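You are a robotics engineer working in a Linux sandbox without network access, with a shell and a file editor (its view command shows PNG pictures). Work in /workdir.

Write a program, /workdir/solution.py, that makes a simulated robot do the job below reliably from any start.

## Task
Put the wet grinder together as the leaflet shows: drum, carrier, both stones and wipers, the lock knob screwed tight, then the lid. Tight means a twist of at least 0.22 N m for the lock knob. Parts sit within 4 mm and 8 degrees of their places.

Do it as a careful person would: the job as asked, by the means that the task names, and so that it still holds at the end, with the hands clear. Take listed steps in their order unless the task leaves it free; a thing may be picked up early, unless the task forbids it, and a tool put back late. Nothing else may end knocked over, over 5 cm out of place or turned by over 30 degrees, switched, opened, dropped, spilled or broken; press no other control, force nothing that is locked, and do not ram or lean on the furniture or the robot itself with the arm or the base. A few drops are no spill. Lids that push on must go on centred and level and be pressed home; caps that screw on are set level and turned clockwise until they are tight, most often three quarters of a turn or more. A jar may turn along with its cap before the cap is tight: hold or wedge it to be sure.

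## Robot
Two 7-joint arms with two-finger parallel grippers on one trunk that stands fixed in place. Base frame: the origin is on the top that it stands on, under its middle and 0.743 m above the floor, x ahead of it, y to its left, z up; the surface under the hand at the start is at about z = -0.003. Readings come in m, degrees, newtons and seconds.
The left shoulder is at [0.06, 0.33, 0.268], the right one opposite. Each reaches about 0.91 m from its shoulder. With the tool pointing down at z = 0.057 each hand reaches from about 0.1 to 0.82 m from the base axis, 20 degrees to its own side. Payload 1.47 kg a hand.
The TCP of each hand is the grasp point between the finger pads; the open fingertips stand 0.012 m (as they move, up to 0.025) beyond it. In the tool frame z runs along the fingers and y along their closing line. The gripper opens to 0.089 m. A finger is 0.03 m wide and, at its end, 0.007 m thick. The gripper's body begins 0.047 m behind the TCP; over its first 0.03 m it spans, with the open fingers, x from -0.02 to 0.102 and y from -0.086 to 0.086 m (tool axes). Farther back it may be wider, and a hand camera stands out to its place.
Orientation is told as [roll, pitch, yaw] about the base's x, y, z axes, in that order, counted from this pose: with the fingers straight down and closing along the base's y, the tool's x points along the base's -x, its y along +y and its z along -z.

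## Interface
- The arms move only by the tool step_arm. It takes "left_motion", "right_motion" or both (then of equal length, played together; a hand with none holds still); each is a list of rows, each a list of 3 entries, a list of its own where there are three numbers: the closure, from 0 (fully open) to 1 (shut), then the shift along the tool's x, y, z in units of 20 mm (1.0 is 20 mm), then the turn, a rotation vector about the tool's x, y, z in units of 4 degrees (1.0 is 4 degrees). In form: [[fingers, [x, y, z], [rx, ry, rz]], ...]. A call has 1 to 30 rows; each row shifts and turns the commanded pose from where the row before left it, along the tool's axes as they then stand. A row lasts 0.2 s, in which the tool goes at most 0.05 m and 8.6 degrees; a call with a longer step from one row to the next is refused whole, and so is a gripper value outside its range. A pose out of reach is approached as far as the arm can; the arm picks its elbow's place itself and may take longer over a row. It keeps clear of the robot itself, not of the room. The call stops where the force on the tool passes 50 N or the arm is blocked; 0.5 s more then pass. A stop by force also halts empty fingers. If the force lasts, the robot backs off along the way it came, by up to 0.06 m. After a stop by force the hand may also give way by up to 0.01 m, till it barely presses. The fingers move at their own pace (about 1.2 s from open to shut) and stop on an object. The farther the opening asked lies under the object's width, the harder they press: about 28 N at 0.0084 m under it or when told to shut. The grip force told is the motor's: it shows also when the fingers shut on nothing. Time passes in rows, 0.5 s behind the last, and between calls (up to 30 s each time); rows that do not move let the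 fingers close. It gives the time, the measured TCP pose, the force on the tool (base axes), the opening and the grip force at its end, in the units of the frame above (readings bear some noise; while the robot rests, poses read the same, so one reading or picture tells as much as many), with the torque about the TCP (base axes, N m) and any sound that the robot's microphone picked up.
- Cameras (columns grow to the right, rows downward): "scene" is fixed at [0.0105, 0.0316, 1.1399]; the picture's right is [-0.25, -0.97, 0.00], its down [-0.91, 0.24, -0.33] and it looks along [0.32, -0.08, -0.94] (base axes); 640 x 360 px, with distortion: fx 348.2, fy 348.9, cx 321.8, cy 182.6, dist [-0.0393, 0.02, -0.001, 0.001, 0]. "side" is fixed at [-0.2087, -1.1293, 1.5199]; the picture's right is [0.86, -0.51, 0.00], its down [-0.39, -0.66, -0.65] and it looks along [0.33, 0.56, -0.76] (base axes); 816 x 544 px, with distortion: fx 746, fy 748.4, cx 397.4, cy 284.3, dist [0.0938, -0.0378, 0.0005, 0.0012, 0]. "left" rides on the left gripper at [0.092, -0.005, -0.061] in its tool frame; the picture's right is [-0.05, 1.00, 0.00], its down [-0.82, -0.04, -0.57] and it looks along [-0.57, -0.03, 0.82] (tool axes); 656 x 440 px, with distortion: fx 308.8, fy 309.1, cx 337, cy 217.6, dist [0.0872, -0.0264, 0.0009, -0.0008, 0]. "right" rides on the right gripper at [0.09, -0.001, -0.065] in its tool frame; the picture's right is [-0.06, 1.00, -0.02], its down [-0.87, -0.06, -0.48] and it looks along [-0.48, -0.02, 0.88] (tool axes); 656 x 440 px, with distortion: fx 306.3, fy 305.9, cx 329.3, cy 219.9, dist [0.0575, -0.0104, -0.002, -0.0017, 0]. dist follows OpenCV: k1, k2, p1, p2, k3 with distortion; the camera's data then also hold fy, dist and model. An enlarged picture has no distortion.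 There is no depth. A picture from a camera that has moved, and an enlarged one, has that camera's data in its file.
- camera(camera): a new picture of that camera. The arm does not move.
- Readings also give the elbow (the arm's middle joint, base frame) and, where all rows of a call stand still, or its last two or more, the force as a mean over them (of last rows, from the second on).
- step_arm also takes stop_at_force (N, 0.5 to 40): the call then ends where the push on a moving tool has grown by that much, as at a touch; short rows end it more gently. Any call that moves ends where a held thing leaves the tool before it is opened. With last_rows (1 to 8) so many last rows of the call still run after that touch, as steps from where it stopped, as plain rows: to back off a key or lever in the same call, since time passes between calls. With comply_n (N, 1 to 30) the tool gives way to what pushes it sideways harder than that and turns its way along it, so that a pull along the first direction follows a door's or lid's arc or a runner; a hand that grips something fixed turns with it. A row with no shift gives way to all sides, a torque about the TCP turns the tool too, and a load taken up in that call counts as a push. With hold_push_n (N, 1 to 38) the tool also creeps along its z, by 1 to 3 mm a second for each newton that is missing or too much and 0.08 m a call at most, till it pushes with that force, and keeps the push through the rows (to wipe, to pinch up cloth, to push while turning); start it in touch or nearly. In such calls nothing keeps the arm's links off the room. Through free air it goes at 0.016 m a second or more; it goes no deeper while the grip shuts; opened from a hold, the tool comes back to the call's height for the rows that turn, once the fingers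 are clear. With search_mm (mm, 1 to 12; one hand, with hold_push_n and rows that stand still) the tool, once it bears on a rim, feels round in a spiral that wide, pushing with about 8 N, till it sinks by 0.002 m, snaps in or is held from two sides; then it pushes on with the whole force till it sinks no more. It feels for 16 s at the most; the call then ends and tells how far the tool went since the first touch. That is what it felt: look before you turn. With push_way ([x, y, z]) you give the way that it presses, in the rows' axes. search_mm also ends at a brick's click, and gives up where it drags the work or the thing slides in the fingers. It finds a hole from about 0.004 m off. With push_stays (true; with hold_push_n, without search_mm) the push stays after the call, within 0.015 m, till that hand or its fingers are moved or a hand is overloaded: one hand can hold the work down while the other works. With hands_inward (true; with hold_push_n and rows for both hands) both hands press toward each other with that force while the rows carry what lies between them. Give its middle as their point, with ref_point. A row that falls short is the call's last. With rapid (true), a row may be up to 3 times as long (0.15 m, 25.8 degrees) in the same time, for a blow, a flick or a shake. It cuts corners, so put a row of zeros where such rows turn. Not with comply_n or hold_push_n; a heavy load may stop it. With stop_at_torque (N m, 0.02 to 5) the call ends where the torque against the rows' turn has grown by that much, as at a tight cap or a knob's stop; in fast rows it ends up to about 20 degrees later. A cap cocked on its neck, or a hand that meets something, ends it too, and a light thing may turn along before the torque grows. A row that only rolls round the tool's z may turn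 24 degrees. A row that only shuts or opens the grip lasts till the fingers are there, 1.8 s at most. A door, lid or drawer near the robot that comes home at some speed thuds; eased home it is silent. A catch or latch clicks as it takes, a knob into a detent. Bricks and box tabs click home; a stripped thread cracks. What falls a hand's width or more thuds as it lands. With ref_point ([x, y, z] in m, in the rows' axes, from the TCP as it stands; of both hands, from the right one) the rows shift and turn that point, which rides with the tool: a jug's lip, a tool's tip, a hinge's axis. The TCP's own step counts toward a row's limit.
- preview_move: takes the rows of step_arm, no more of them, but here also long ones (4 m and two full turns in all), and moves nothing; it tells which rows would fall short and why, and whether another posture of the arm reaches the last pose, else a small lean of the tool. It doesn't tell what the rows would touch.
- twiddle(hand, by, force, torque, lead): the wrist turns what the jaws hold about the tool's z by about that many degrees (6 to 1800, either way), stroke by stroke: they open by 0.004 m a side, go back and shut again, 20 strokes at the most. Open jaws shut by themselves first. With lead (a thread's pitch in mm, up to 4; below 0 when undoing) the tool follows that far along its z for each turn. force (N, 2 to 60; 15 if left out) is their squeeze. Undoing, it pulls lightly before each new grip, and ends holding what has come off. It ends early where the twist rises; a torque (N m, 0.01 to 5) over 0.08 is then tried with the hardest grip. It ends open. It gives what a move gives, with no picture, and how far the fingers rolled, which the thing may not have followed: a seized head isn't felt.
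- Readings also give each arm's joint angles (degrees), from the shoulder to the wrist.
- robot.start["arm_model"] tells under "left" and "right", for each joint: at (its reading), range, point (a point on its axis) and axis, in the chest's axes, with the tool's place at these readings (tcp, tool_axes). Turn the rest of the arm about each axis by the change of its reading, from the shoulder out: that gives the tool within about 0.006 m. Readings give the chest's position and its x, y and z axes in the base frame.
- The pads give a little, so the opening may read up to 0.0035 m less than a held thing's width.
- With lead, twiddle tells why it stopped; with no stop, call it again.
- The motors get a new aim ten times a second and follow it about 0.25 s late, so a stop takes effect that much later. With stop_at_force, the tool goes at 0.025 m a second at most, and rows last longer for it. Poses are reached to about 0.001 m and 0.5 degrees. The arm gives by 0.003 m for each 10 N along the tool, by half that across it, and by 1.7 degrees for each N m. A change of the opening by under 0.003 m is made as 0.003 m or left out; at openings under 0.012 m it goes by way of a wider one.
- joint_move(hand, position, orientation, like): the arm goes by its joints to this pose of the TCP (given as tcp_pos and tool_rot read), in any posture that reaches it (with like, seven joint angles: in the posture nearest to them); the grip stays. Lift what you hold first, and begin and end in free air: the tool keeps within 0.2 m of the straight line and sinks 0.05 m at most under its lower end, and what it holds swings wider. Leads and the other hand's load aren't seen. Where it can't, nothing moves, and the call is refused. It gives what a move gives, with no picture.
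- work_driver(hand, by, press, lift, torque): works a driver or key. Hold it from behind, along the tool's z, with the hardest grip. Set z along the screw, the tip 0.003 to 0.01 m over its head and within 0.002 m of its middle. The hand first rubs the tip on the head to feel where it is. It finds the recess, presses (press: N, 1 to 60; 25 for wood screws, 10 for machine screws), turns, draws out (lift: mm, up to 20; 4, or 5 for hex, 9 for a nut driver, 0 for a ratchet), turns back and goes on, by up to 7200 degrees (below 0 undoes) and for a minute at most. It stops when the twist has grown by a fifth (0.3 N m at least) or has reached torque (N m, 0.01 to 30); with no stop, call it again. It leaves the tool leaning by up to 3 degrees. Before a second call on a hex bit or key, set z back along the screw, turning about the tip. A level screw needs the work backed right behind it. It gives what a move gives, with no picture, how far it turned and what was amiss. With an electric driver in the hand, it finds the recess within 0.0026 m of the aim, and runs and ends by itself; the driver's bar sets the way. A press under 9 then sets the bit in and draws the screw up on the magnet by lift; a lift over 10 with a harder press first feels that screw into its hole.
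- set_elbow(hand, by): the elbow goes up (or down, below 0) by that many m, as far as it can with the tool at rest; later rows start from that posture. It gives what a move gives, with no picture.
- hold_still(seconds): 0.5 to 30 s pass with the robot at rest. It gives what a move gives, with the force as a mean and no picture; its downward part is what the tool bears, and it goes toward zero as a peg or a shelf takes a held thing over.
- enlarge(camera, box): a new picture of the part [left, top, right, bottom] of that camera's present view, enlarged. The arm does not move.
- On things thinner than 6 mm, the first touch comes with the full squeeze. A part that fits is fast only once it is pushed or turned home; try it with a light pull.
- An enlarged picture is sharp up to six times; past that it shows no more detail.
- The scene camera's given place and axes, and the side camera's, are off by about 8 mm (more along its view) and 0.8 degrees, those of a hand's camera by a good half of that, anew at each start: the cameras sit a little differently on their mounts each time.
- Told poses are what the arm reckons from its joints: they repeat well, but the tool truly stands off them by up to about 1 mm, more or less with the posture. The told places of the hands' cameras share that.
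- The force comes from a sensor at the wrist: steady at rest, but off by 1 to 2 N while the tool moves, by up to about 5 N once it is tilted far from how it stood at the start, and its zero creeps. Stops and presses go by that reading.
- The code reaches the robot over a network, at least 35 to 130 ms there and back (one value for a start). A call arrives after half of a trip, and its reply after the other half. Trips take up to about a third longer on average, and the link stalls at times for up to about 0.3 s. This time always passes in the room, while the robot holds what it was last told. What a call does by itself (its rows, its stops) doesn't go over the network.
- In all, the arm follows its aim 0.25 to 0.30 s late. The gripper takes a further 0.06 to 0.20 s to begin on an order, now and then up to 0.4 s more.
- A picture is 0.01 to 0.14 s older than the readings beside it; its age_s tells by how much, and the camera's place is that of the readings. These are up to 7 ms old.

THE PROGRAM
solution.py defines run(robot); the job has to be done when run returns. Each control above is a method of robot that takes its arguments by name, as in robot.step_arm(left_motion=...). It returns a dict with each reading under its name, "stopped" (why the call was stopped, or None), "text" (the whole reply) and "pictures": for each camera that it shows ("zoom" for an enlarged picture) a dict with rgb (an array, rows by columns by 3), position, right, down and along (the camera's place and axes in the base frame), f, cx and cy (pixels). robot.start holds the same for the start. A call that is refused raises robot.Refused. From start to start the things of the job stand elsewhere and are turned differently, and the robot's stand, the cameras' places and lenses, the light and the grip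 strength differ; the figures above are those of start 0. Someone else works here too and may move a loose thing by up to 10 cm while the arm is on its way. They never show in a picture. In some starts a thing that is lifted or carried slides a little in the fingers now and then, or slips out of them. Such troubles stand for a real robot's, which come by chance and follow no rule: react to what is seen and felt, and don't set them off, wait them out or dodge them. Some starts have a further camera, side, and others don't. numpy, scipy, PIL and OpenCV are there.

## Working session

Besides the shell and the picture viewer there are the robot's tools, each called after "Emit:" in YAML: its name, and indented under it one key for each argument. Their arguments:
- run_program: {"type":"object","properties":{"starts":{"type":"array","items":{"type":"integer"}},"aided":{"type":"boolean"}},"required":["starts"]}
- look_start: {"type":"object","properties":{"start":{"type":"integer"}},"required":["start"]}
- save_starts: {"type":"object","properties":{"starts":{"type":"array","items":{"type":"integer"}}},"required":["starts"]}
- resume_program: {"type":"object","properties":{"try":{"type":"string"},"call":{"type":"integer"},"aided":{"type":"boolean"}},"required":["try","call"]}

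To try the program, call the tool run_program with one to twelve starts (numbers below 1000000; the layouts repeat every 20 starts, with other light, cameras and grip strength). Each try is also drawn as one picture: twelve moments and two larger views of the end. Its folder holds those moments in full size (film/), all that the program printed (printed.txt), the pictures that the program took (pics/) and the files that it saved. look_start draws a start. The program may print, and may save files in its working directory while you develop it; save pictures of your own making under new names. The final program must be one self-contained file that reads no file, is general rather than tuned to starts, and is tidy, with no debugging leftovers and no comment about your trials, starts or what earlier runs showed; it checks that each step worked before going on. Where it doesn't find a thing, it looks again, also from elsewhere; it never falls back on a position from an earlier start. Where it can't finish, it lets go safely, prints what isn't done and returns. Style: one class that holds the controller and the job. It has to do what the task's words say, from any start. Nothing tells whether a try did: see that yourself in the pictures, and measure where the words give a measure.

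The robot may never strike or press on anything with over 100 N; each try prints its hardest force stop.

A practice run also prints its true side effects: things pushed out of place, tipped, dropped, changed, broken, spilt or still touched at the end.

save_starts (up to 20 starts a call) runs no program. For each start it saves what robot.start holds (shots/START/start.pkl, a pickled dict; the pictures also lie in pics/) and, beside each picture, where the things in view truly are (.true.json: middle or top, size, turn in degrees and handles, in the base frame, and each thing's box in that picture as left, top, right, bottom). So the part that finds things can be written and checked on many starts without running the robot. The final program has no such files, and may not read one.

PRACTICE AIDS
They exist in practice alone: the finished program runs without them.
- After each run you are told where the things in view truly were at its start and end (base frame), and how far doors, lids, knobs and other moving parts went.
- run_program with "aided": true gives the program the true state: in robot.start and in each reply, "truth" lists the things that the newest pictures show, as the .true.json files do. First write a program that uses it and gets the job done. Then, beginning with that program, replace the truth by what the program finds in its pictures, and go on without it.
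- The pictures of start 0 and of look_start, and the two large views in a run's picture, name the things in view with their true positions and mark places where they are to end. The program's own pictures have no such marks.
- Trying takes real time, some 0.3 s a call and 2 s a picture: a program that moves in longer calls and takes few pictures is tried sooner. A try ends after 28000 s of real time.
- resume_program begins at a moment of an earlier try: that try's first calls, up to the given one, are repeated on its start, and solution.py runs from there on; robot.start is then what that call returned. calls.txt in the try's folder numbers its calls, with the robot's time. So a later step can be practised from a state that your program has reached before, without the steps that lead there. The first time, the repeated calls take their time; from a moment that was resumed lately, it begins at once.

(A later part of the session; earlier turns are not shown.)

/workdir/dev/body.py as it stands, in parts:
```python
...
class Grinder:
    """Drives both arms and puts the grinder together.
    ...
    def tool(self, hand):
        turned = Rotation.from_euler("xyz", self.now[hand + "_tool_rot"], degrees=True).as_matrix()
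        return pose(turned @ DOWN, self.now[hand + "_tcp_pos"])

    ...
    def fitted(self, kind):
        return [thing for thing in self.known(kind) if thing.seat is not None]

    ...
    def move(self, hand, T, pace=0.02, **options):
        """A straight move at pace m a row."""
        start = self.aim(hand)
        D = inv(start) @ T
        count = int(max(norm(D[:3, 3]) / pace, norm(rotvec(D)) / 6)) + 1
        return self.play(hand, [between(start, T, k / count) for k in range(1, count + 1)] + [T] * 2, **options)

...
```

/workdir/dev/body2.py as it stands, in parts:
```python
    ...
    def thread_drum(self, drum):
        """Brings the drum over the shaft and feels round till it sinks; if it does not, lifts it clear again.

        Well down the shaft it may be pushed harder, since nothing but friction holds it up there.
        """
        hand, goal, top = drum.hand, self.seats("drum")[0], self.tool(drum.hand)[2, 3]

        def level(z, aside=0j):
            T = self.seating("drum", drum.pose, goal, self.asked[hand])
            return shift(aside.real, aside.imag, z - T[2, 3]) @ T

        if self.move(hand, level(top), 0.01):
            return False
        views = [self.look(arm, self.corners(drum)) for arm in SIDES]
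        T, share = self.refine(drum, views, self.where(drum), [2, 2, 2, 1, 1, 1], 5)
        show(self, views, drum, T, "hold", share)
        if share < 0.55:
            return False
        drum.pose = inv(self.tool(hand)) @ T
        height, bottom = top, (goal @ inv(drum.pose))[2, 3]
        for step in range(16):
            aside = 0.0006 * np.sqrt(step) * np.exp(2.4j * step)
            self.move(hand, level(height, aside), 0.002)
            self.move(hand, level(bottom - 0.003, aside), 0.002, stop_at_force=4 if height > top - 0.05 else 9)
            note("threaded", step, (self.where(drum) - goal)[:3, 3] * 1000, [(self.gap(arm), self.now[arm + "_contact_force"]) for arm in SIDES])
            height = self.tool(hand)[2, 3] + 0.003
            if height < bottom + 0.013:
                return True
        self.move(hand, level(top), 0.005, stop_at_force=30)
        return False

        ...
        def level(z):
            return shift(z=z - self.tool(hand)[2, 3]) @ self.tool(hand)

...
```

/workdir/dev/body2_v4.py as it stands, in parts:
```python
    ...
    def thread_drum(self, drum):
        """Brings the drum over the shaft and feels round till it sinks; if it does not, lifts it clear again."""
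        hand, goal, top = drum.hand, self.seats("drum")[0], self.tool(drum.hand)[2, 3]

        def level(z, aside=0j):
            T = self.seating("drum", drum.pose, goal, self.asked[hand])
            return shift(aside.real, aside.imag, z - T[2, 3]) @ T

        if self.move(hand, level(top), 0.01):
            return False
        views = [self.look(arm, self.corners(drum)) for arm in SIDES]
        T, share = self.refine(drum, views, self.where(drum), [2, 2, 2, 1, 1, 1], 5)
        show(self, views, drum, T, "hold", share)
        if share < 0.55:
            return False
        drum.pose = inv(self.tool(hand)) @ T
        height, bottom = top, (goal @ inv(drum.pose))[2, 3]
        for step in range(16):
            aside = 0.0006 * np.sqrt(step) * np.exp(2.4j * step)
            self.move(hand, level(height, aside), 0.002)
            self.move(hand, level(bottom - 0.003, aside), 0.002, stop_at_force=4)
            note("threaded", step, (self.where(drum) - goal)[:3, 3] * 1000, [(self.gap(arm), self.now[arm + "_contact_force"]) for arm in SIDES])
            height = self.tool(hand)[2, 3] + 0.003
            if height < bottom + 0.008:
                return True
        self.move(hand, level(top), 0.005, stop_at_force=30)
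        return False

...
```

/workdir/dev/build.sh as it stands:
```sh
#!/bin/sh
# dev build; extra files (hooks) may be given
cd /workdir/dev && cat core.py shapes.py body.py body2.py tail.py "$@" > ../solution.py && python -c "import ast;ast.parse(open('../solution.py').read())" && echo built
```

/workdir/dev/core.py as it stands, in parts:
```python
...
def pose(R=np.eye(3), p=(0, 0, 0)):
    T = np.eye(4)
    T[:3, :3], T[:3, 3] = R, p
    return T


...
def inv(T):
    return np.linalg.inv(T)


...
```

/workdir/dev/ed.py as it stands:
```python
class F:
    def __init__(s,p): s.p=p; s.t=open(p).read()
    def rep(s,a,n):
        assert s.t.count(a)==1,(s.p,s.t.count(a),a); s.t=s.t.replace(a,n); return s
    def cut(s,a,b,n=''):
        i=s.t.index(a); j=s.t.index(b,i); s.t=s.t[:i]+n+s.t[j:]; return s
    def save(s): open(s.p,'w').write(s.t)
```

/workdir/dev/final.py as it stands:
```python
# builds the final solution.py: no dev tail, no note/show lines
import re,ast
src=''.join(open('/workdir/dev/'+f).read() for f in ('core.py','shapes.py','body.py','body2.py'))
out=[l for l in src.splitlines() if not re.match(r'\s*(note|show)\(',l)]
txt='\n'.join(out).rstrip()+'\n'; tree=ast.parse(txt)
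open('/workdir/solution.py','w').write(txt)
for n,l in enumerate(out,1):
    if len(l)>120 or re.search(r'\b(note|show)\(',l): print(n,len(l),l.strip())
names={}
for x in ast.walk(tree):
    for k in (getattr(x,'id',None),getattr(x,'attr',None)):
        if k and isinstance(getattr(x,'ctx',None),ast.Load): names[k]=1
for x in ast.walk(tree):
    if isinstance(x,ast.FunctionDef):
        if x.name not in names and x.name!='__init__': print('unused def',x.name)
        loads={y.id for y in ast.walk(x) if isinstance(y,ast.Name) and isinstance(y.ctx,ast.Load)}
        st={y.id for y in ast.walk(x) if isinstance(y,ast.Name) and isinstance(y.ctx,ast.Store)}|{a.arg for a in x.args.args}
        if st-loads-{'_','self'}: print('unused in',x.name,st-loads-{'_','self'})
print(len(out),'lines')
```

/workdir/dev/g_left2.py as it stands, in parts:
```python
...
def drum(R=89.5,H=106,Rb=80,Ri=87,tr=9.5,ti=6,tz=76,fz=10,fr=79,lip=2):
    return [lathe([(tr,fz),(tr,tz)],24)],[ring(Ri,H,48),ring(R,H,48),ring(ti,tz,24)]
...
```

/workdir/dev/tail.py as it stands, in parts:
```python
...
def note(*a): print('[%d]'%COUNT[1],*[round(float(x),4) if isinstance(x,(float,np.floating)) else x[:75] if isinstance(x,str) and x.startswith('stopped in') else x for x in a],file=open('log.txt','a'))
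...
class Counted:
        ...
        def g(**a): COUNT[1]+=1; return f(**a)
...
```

```bash
cd /workdir; awk '/== install drum/{f=1} f' runs/056_start214/log.txt | cut -c1-190 | head -6; sed -n 119,141p runs/056_start214/calls.txt | tr '\n' ';'; cat > solution.py <<'EOF'
def run(robot):
    print(robot.start["text"][:900])
EOF
```

```text
[119] == install drum try 1 cpu 25
[120] wall grips 2.0593 [array([  0.41,  17.7 ,   0.09, 177.3 ,   0.  ,   0.  ]), array([  0.75,  55.03,   0.09, 139.97, -28.94, -34.46])]
[128] v010 measure drum share 0.75 [-0.18  0.27  0.02 -0.04 -0.15 -0.13]
[133] pinched [(4.0, [-3.0, -2.0, 1.0]), (6.5, [2.4, 5.0, 0.1])]
[138] v011 hold drum share 0.77 [ 0.99 -0.78  1.27  0.58  0.4  -0.69]
[140] threaded 0 [-0.56 -0.59 81.87] [(3.6, [-2.0, -0.6, -5.4]), (6.5, [1.1, 2.4, -4.4])]
119 248.3 s enlarge;120 250.8 s preview_move;121 252.6 s step_arm;122 259.3 s step_arm;123 261.5 s step_arm;124 268.2 s step_arm;125 274.1 s step_arm;126 275.7 s step_arm;127 280.0 s step_arm;128 280.2 s enlarge;129 281.5 s step_arm;130 282.8 s step_arm;131 287.0 s step_arm;132 288.5 s step_arm;133 289.7 s step_arm;134 295.9 s step_arm;135 302.7 s step_arm;136 304.4 s step_arm;137 304.4 s enlarge;138 304.6 s enlarge;139 306.0 s step_arm;140 310.9 s step_arm;141 312.4 s step_arm;
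```

Emit:
resume_program:
  try: "056_start214"
  call: 139

```text
start 214: the program ran to its end; ended at 306 s after 0 calls; force stops 0; side effects: wg drum is still touched; picture: runs/057_start214/film.png
truly, at the start (base frame, m): wet grinder base middle [0.394, 0.084, 0.083], turned -79.0 degrees; grinder drum middle [0.475, 0.372, 0.047], turned -103.0 degrees; roller carrier middle [0.269, -0.183, 0.034], turned -76.0 degrees; roller stone middle [0.294, 0.358, 0.028], turned -166.0 degrees; roller stone middle [0.313, 0.279, 0.028], turned -170.0 degrees; batter wiper middle [0.267, 0.47, 0.046], turned 104.0 degrees; batter wiper middle [0.278, 0.423, 0.046], turned 104.0 degrees; grinder lid middle [0.481, -0.183, 0.016], turned -70.0 degrees; lock knob middle [0.418, -0.35, 0.004], turned -94.0 degrees; roller holder middle [0.291, 0.369, 0.012], turned -76.0 degrees; wet grinder leaflet middle [0.732, -0.19, 0.133], turned -80.0 degrees
truly, at the end (base frame, m): wet grinder base middle [0.394, 0.084, 0.083], turned -79.0 degrees; grinder drum middle [0.337, 0.071, 0.239], turned -102.0 degrees; roller carrier middle [0.269, -0.183, 0.034], turned -76.0 degrees; roller stone middle [0.294, 0.358, 0.028], turned -166.0 degrees; roller stone middle [0.313, 0.279, 0.028], turned -170.0 degrees; batter wiper middle [0.267, 0.47, 0.046], turned 104.0 degrees; batter wiper middle [0.278, 0.423, 0.046], turned 104.0 degrees; grinder lid middle [0.481, -0.183, 0.016], turned -70.0 degrees; lock knob middle [0.418, -0.35, 0.004], turned -94.0 degrees; roller holder middle [0.291, 0.369, 0.012], turned -76.0 degrees
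time: 306.0
left_tcp_pos: [0.3161, 0.1551, 0.2861]
left_tool_rot: [0.5, -0.6, -165.5]
left_contact_force: [-4.3, -13.4, -3.9]
left_mean force: [-4.41, -13.26, -3.88]
left_moment: [-0.09, 0.05, -0.27]
left_finger_gap: 0.0036
left_gripper_force: 26.6
left_joint angles: [66.3, -37.5, -25.0, 137.0, -14.4, 78.0, 63.6]
left_elbow: [0.024, 0.468, 0.529]
right_tcp_pos: [0.3528, -0.0132, 0.2837]
right_tool_rot: [0.7, 44.8, -165.3]
right_contact_force: [3.9, 13.5, -4.9]
right_mean force: [3.84, 13.39, -4.93]
right_moment: [-0.1, -0.1, -0.88]
right_finger_gap: 0.0065
right_gripper_force: 27.5
right_joint angles: [53.1, -29.1, 3.0, 148.7, -50.9, 35.7, 77.7]
right_elbow: [-0.0, -0.4059, 0.5491]
left joints allow a turn about the tool's z of: [310.0, -170.0]
right joints allow a turn about the tool's z of: [180.0, -260.0]
chest position: [-0.0, -0.0, 0.2683]
chest axes: [[1.0, 0.0, -0.0001], [0.0, 1.0
```

```bash
cd /workdir; cp dev/final_v3.py solution.py
```

```text
(no output)
```

```bash
cd /workdir/dev; python - <<'EOF'
from ed import F
F('body2.py').rep('''        height, bottom = top, (goal @ inv(drum.pose))[2, 3]
        for step in range(16):
            aside = 0.0006 * np.sqrt(step) * np.exp(2.4j * step)
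            self.move(hand, level(height, aside), 0.002)
            self.move(hand, level(bottom - 0.003, aside), 0.002, stop_at_force=4 if height > top - 0.05 else 9)
            note("threaded", step,''','''        height, bottom, stalls = top, (goal @ inv(drum.pose))[2, 3], 0
        for _ in range(16):
            aside = 0.0005 * np.sqrt(stalls) * np.exp(2.4j * stalls)
            self.move(hand, level(height + 0.003, aside), 0.002)
            self.move(hand, level(bottom - 0.003, aside), 0.002, stop_at_force=9)
            note("threaded", stalls,''').rep('''            height = self.tool(hand)[2, 3] + 0.003
            if height < bottom + 0.013:
''','''            stalls += self.tool(hand)[2, 3] > height - 0.002
            height = self.tool(hand)[2, 3]
            if height < bottom + 0.01:
''').rep('''        """Brings the drum over the shaft and feels round till it sinks; if it does not, lifts it clear again.

        Well down the shaft it may be pushed harder, since nothing but friction holds it up there.
        """
''','''        """Brings the drum over the shaft and feels round till it sinks; if it does not, lifts it clear again."""
''').save()
EOF
cat > hook_two2.py <<'EOF'

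_td=Grinder.to_do
Grinder.to_do=lambda g: [] if g.fitted('drum') else _td(g)
_wg=Grinder.wall_grips; FIRST=[1]
def wg(g,drum,over):
    if FIRST and drum.pose[0,3]>.52: FIRST.pop(); return None
    return _wg(g,drum,over)
Grinder.wall_grips=wg
def setup(g): g.drum_lifts=2
EOF
./build.sh hook_two2.py
```

```text
built
```

Emit:
run_program:
  starts: [214,617,503,501,509,407]
  aided: true

```text
start 214: the program ran to its end; ended at 394 s after 177 calls; force stops 0; side effects: none; picture: runs/058_start214/film.png
truly, at the start (base frame, m): wet grinder base middle [0.394, 0.084, 0.083], turned -79.0 degrees; grinder drum middle [0.475, 0.372, 0.047], turned -103.0 degrees; roller carrier middle [0.269, -0.183, 0.034], turned -76.0 degrees; roller stone middle [0.294, 0.358, 0.028], turned -166.0 degrees; roller stone middle [0.313, 0.279, 0.028], turned -170.0 degrees; batter wiper middle [0.267, 0.47, 0.046], turned 104.0 degrees; batter wiper middle [0.278, 0.423, 0.046], turned 104.0 degrees; grinder lid middle [0.481, -0.183, 0.016], turned -70.0 degrees; lock knob middle [0.418, -0.35, 0.004], turned -94.0 degrees; roller holder middle [0.291, 0.369, 0.012], turned -76.0 degrees; wet grinder leaflet middle [0.732, -0.19, 0.133], turned -80.0 degrees
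truly, at the end (base frame, m): wet grinder base middle [0.394, 0.084, 0.083], turned -79.0 degrees; grinder drum middle [0.337, 0.072, 0.119], turned -106.0 degrees; roller carrier middle [0.269, -0.183, 0.034], turned -76.0 degrees; roller stone middle [0.294, 0.358, 0.028], turned -166.0 degrees; roller stone middle [0.313, 0.279, 0.028], turned -170.0 degrees; batter wiper middle [0.267, 0.47, 0.046], turned 104.0 degrees; batter wiper middle [0.278, 0.423, 0.046], turned 104.0 degrees; grinder lid middle [0.481, -0.183, 0.016], turned -70.0 degrees; lock knob middle [0.418, -0.35, 0.004], turned -94.0 degrees; roller holder middle [0.291, 0.369, 0.012], turned -76.0 degrees
The grinder is assembled.

start 617: the simulator could not run this start; take another

start 503: the program ran to its end; ended at 553 s after 252 calls; force stops 0; side effects: none; picture: runs/058_start503/film.png
truly, at the start (base frame, m): wet grinder base middle [0.42, 0.089, 0.091], turned -98.0 degrees; grinder drum middle [0.532, 0.357, 0.052], turned -111.0 degrees; roller carrier middle [0.204, -0.152, 0.038], turned -84.0 degrees; roller stone middle [0.341, 0.409, 0.032], turned 169.0 degrees; roller stone middle [0.324, 0.323, 0.032], turned 169.0 degrees; batter wiper middle [0.349, 0.514, 0.052], turned 88.0 degrees; batter wiper middle [0.355, 0.479, 0.052], turned 79.0 degrees; grinder lid middle [0.444, -0.285, 0.02], turned -103.0 degrees; lock knob middle [0.219, -0.295, 0.007], turned -102.0 degrees; roller holder middle [0.343, 0.421, 0.015], turned -101.0 degrees
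truly, at the end (base frame, m): wet grinder base middle [0.42, 0.089, 0.091], turned -98.0 degrees; grinder drum middle [0.36, 0.097, 0.13], turned -90.0 degrees; roller carrier middle [0.204, -0.152, 0.038], turned -84.0 degrees; roller stone middle [0.341, 0.409, 0.032], turned 169.0 degrees; roller stone middle [0.324, 0.323, 0.032], turned 169.0 degrees; batter wiper middle [0.349, 0.514, 0.052], turned 88.0 degrees; batter wiper middle [0.355, 0.479, 0.052], turned 79.0 degrees; grinder lid middle [0.444, -0.285, 0.02], turned -103.0 degrees; lock knob middle [0.219, -0.295, 0.007], turned -102.0 degrees; roller holder middle [0.343, 0.421, 0.015], turned -101.0 degrees
Trying again: the drum is no longer where it was
The grinder is assembled.

start 501: the program ran to its end; ended at 364 s after 154 calls; force stops 0; side effects: none; picture: runs/058_start501/film.png
truly, at the start (base frame, m): wet grinder base middle [0.439, 0.082, 0.088], turned -91.0 degrees; grinder drum middle [0.487, 0.317, 0.048], turned -107.0 degrees; roller carrier middle [0.279, -0.202, 0.034], turned -85.0 degrees; roller stone middle [0.209, 0.309, 0.027], turned 178.0 degrees; roller stone middle [0.207, 0.219, 0.027], turned 178.0 degrees; batter wiper middle [0.213, 0.434, 0.048], turned -92.0 degrees; batter wiper middle [0.212, 0.381, 0.048], turned 88.0 degrees; grinder lid middle [0.484, -0.262, 0.015], turned -104.0 degrees; lock knob middle [0.261, -0.321, 0.002], turned -104.0 degrees; roller holder middle [0.21, 0.321, 0.01], turned -92.0 degrees
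truly, at the end (base frame, m): wet grinder base middle [0.439, 0.082, 0.088], turned -91.0 degrees; grinder drum middle [0.376, 0.082, 0.127], turned -106.0 degrees; roller carrier middle [0.279, -0.202, 0.034], turned -85.0 degrees; roller stone middle [0.209, 0.309, 0.027], turned 178.0 degrees; roller stone middle [0.207, 0.219, 0.027], turned 178.0 degrees; batter wiper middle [0.213, 0.434, 0.048], turned -92.0 degrees; batter wiper middle [0.212, 0.381, 0.048], turned 88.0 degrees; grinder lid middle [0.484, -0.262, 0.015], turned -104.0 degrees; lock knob middle [0.261, -0.321, 0.002], turned -104.0 degrees; roller holder middle [0.21, 0.321, 0.01], turned -92.0 degrees
The grinder is assembled.

start 509: the program ran to its end; ended at 410 s after 184 calls; force stops 0; side effects: none; picture: runs/058_start509/film.png
truly, at the start (base frame, m): wet grinder base middle [0.363, 0.052, 0.092], turned -115.0 degrees; grinder drum middle [0.55, 0.273, 0.051], turned -93.0 degrees; roller carrier middle [0.223, -0.173, 0.037], turned -104.0 degrees; roller stone middle [0.317, 0.364, 0.03], turned -174.0 degrees; roller stone middle [0.327, 0.273, 0.03], turned -174.0 degrees; batter wiper middle [0.289, 0.507, 0.051], turned 99.0 degrees; batter wiper middle [0.29, 0.459, 0.051], turned 94.0 degrees; grinder lid middle [0.402, -0.285, 0.017], turned -106.0 degrees; lock knob middle [0.207, -0.327, 0.004], turned -73.0 degrees; roller holder middle [0.316, 0.377, 0.012], turned -84.0 degrees
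truly, at the end (base frame, m): wet grinder base middle [0.363, 0.052, 0.092], turned -115.0 degrees; grinder drum middle [0.306, 0.079, 0.133], turned -94.0 degrees; roller carrier middle [0.223, -0.173, 0.037], turned -104.0 degrees; roller stone middle [0.317, 0.364, 0.03], turned -174.0 degrees; roller stone middle [0.327, 0.273, 0.03], turned -174.0 degrees; batter wiper middle [0.289, 0.507, 0.051], turned 99.0 degrees; batter wiper middle [0.29, 0.459, 0.051], turned 94.0 degrees; grinder lid middle [0.402, -0.285, 0.017], turned -106.0 degrees; lock knob middle [0.207, -0.327, 0.004], turned -73.0 degrees; roller holder middle [0.316, 0.377, 0.012], turned -84.0 degrees
The grinder is assembled.

start 407: the program ran to its end; ended at 822 s after 347 calls; force stops 0; side effects: none; picture: runs/058_start407/film.png
truly, at the start (base frame, m): wet grinder base middle [0.424, -0.251, 0.093], turned -92.0 degrees; grinder drum middle [0.425, 0.011, 0.052], turned -101.0 degrees; roller carrier middle [0.39, -0.489, 0.038], turned -61.0 degrees; roller stone middle [0.178, 0.037, 0.031], turned -169.0 degrees; roller stone middle [0.195, -0.053, 0.032], turned -172.0 degrees; batter wiper middle [0.141, 0.14, 0.052], turned 103.0 degrees; batter wiper middle [0.164, 0.11, 0.052], turned -82.0 degrees; grinder lid middle [0.582, -0.545, 0.019], turned -82.0 degrees; lock knob middle [0.386, -0.665, 0.005], turned -73.0 degrees; roller holder middle [0.176, 0.049, 0.013], turned -79.0 degrees
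truly, at the end (base frame, m): wet grinder base middle [0.424, -0.251, 0.093], turned -92.0 degrees; grinder drum middle [0.36, -0.249, 0.133], turned -101.0 degrees; roller carrier middle [0.39, -0.489, 0.038], turned -61.0 degrees; roller stone middle [0.178, 0.037, 0.031], turned -169.0 degrees; roller stone middle [0.195, -0.053, 0.032], turned -172.0 degrees; batter wiper middle [0.141, 0.14, 0.052], turned 103.0 degrees; batter wiper middle [0.164, 0.11, 0.052], turned -82.0 degrees; grinder lid middle [0.582, -0.545, 0.019], turned -82.0 degrees; lock knob middle [0.386, -0.665, 0.005], turned -73.0 degrees
Trying again: the drum is no longer where it was
Trying again: the drum creeps in the fingers
The grinder is assembled.
```

```bash
cd /workdir; cp dev/final_v3.py solution.py; for s in 214 617 503 501 509 407; do echo "=== $s"; grep "threaded\|MISHAP\|STOP\|SOUND\|pinched\|plan drum\|wall grips" runs/058_start$s/log.txt | cut -c1-110 | head -12; done
```

```text
=== 214
[120] wall grips 2.0589 [array([  0.41,  17.7 ,   0.09, 177.3 ,   0.  ,   0.  ]), array([  0.75,  55.03,   0.0
[133] pinched [(3.6, [-2.9, -2.0, 1.5]), (6.8, [2.4, 4.9, 0.1])]
[140] threaded 0 [-0.04 -2.6  94.67] [(3.6, [-1.6, -0.9, -4.7]), (6.5, [0.5, 2.5, -4.9])]
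[142] threaded 0 [-0.63 -2.72 94.91] [(3.6, [-2.7, -4.3, -4.4]), (6.5, [2.1, 4.0, -4.7])]
[144] threaded 1 [-0.51 -1.54 84.31] [(3.6, [-1.9, -0.5, -2.7]), (6.5, [1.9, 2.9, -5.1])]
[146] threaded 1 [-0.95 -1.14 83.76] [(3.6, [-1.6, -2.3, -4.0]), (6.5, [1.2, 3.8, -4.8])]
[148] threaded 2 [-0.85 -1.12 83.9 ] [(3.6, [-3.2, -2.9, -2.2]), (6.5, [2.7, 7.4, -5.8])]
[150] threaded 3 [-0.23 -1.05 83.45] [(3.6, [-2.5, -0.6, -2.9]), (6.5, [2.0, 4.0, -5.7])]
[152] threaded 4 [-1.46 -1.89 85.36] [(3.6, [-3.1, -0.7, -1.6]), (6.5, [3.7, 6.6, -6.2])]
[154] threaded 5 [-1.29 -1.58 84.8 ] [(3.6, [-2.5, 1.3, -1.8]), (6.5, [1.3, 4.0, -4.9])]
[156] threaded 6 [-1.07 -1.39 84.15] [(3.6, [-3.1, -1.7, -1.9]), (6.5, [3.4, 6.3, -5.4])]
[158] threaded 7 [-1.71 -1.99 84.85] [(3.6, [-3.1, 1.1, -1.5]), (6.5, [2.1, 5.6, -6.0])]
=== 617
=== 503
[118] plan drum left puts 0.2532 23.8176 39.8176 [ 0.47  3.42  0.07 87.63 -0.    0.  ]
[148] wall grips 2.3077 [array([  0.46,  11.11,   0.1 , 168.89,   0.  ,   0.  ]), array([  0.72,  51.72,   0.1
[155] MISHAP the drum is no longer where it was
[217] plan drum left puts 0.752 23.8176 39.8176 [ 0.5   3.83  0.07 56.94  0.   -0.  ]
=== 501
[120] wall grips 1.6624 [array([  0.4 ,  10.89,   0.1 , 189.11,   0.  ,   0.  ]), array([  0.72,  50.8 ,   0.1
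[132] pinched [(5.6, [-2.3, -0.5, 1.9]), (6.8999999999999995, [0.1, 3.1, 0.4])]
[140] threaded 0 [ 0.25 -0.31  2.42] [(5.6, [-0.9, -4.8, 6.1]), (6.8999999999999995, [1.0, 3.2, -5.0])]
=== 509
[119] plan drum left puts 0.2396 24.9401 40.9401 [ 0.49 -6.64  0.07 69.37 -0.   -0.  ]
[148] wall grips 1.504 [array([  0.42,   0.2 ,   0.1 , 204.8 ,   0.  ,   0.  ]), array([  0.7 ,  43.88,   0.1 
[160] pinched [(4.8, [-1.3, -1.7, 0.0]), (5.4, [2.0, 2.5, 0.1])]
[167] threaded 0 [-0.3  -1.15 80.03] [(4.4, [-1.0, -0.7, 0.1]), (5.4, [0.2, 0.4, -0.1])]
[170] threaded 0 [-0.27 -0.3   0.59] [(4.4, [-3.1, -2.4, 2.2]), (5.4, [2.1, -1.2, -3.9])]
=== 407
[123] wall grips 0.7434 [array([  0.43, -31.38,   0.1 , 211.38,   0.  ,   0.  ]), array([  0.44,  33.76,   0.1
[129] MISHAP the drum is no longer where it was
[223] plan drum right puts 0.8101 24.7393 40.7393 [ 0.56 38.54  0.08 50.38  0.   -0.  ]
[247] MISHAP the drum creeps in the fingers
[314] wall grips 1.0247 [array([  0.49, -25.62,   0.1 , 205.62,   0.  ,   0.  ]), array([  0.51,  30.03,   0.1
[326] pinched [(4.4, [-0.1, -1.5, 0.4]), (4.0, [0.4, 1.7, -0.2])]
[335] threaded 0 [-0.76 -0.34  1.45] [(4.4, [-1.6, -0.6, -4.7]), (4.4, [1.4, 0.9, -5.6])]grep: runs/058_start617/log.txt: No such file or directory
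```

```bash
cd /workdir/dev; ls ../runs/058_start617 2>&1 | head; ./build.sh hook_two2.py
```

```text
ls: cannot access '../runs/058_start617': No such file or directory
built
```

Emit:
run_program:
  starts: [617,517]
  aided: true

```text
start 617: the program ran to its end; ended at 401 s after 180 calls; force stops 0; side effects: none; picture: runs/059_start617/film.png
truly, at the start (base frame, m): wet grinder base middle [0.466, 0.095, 0.092], turned -114.0 degrees; grinder drum middle [0.566, 0.344, 0.052], turned -109.0 degrees; roller carrier middle [0.191, -0.121, 0.038], turned -101.0 degrees; roller stone middle [0.361, 0.431, 0.031], turned 165.0 degrees; roller stone middle [0.338, 0.344, 0.031], turned 165.0 degrees; batter wiper middle [0.394, 0.554, 0.052], turned 75.0 degrees; batter wiper middle [0.385, 0.519, 0.052], turned 69.0 degrees; grinder lid middle [0.419, -0.206, 0.019], turned -108.0 degrees; lock knob middle [0.129, -0.231, 0.006], turned -97.0 degrees; roller holder middle [0.364, 0.443, 0.014], turned -105.0 degrees; wet grinder leaflet middle [0.617, -0.321, 0.123], turned -103.0 degrees
truly, at the end (base frame, m): wet grinder base middle [0.466, 0.095, 0.092], turned -114.0 degrees; grinder drum middle [0.408, 0.12, 0.132], turned -111.0 degrees; roller carrier middle [0.191, -0.121, 0.038], turned -101.0 degrees; roller stone middle [0.361, 0.431, 0.031], turned 165.0 degrees; roller stone middle [0.338, 0.344, 0.031], turned 165.0 degrees; batter wiper middle [0.394, 0.554, 0.052], turned 75.0 degrees; batter wiper middle [0.385, 0.519, 0.052], turned 69.0 degrees; grinder lid middle [0.419, -0.206, 0.019], turned -108.0 degrees; lock knob middle [0.129, -0.231, 0.006], turned -97.0 degrees; roller holder middle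 [0.364, 0.443, 0.014], turned -105.0 degrees
The grinder is assembled.

start 517: the program ran to its end; ended at 399 s after 178 calls; force stops 0; side effects: none; picture: runs/059_start517/film.png
truly, at the start (base frame, m): wet grinder base middle [0.466, 0.095, 0.092], turned -114.0 degrees; grinder drum middle [0.566, 0.344, 0.052], turned -109.0 degrees; roller carrier middle [0.191, -0.121, 0.038], turned -101.0 degrees; roller stone middle [0.361, 0.431, 0.031], turned 165.0 degrees; roller stone middle [0.338, 0.344, 0.031], turned 165.0 degrees; batter wiper middle [0.394, 0.554, 0.052], turned 75.0 degrees; batter wiper middle [0.385, 0.519, 0.052], turned 69.0 degrees; grinder lid middle [0.419, -0.206, 0.019], turned -108.0 degrees; lock knob middle [0.129, -0.231, 0.006], turned -97.0 degrees; roller holder middle [0.364, 0.443, 0.014], turned -105.0 degrees
truly, at the end (base frame, m): wet grinder base middle [0.466, 0.095, 0.092], turned -114.0 degrees; grinder drum middle [0.408, 0.121, 0.132], turned -110.0 degrees; roller carrier middle [0.191, -0.121, 0.038], turned -101.0 degrees; roller stone middle [0.361, 0.431, 0.031], turned 165.0 degrees; roller stone middle [0.338, 0.344, 0.031], turned 165.0 degrees; batter wiper middle [0.394, 0.554, 0.052], turned 75.0 degrees; batter wiper middle [0.385, 0.519, 0.052], turned 69.0 degrees; grinder lid middle [0.419, -0.206, 0.019], turned -108.0 degrees; lock knob middle [0.129, -0.231, 0.006], turned -97.0 degrees; roller holder middle [0.364, 0.443, 0.014], turned -105.0 degrees
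The grinder is assembled.
```

```bash
cd /workdir; for s in 617 517; do echo "=== $s"; grep "threaded\|MISHAP\|STOP\|SOUND\|pinched\|plan drum\|wall grips" runs/059_start$s/log.txt | cut -c1-110 | head -12; done; cd dev; python final.py; cp ../solution.py final_v4.py; diff final_v3.py final_v4.py
```

```text
=== 617
[113] plan drum left puts 0.3357 24.4561 40.4561 [ 0.51  1.58  0.07 86.6  -0.    0.  ]
[142] wall grips 3.2155 [array([  0.51,   8.77,   0.1 , 161.23,   0.  ,   0.  ]), array([  0.72,  50.22,   0.1
[158] pinched [(3.8, [-5.5, -2.7, 1.2]), (6.1000000000000005, [4.9, 6.6, -0.7])]
[166] threaded 0 [ 0.47 -1.04  1.88] [(3.8, [-6.9, -11.8, 2.9]), (6.7, [9.9, 13.1, -6.4])]
=== 517
[115] plan drum left puts 0.3402 24.4498 40.4498 [ 0.51  1.55  0.07 86.71 -0.   -0.  ]
[144] wall grips 3.249 [array([  0.51,   8.78,   0.1 , 161.22,   0.  ,   0.  ]), array([  0.72,  50.19,   0.1 
[158] pinched [(4.1000000000000005, [-3.8, -2.3, 1.6]), (6.8, [4.7, 5.0, 0.4])]
[166] threaded 0 [ 0.08 -0.57  1.04] [(4.1000000000000005, [-4.7, -7.5, 1.1]), (7.7, [7.2, 6.4, -2.4])]
1697 lines
1276c1276
<         for yaw in range(-75, 76, 15):
---
>         for yaw in range(-75, 76, 5):
1280c1280
<                 for flip, lean in product((0, 180), range(-45, 46, 15)):
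---
>                 for flip, lean in product((0, 180), range(-45, 46, 9)):
1428a1429,1442
>     def draw_nearer(self, drum):
>         """Slides the drum over the table, by its tube, towards the arm that does not reach it."""
>         out = max((at - drum.pose[:3, 3] for at in self.shoulder.values()), key=norm)
>         steps = (shift(*rot([0, 0, heading(out) + yaw]) @ [0.04, 0, 0]) for yaw in sorted(range(-60, 61, 10), key=abs))
>         body = shift(z=0.016) @ drum.pose @ sized(self.scale)
>         step = next((step for step in steps if self.apart(MODELS["drum"], step @ body, drum, 0.02) > 0.015), None)
>         hold = None if step is None else self.plan([drum])[1]
>         if hold is None:
>             raise RuntimeError("the drum is out of reach for two hands")
>         self.pick(drum, hold)
>         self.move(hold.hand, shift(z=0.002) @ step @ self.tool(hold.hand), 0.003, stop_at_force=20)
>         self.let_go(drum)
>         self.drum_lifts += 1
> 
1434c1448
<             raise RuntimeError("the drum is out of reach for two hands")
---
>             return self.draw_nearer(drum)
1475,1481c1489,1496
<         height, bottom = top, (goal @ inv(drum.pose))[2, 3]
<         for step in range(16):
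<             aside = 0.0006 * np.sqrt(step) * np.exp(2.4j * step)
<             self.move(hand, level(height, aside), 0.002)
<             self.move(hand, level(bottom - 0.003, aside), 0.002, stop_at_force=4)
<             height = self.tool(hand)[2, 3] + 0.003
<             if height < bottom + 0.008:
---
>         height, bottom, stalls = top, (goal @ inv(drum.pose))[2, 3], 0
>         for _ in range(16):
>             aside = 0.0005 * np.sqrt(stalls) * np.exp(2.4j * stalls)
>             self.move(hand, level(height + 0.003, aside), 0.002)
>             self.move(hand, level(bottom - 0.003, aside), 0.002, stop_at_force=9)
>             stalls += self.tool(hand)[2, 3] > height - 0.002
>             height = self.tool(hand)[2, 3]
>             if height < bottom + 0.01:
```

```bash
cd /workdir; cmp solution.py dev/final_v4.py
```

```text
(no output)
```

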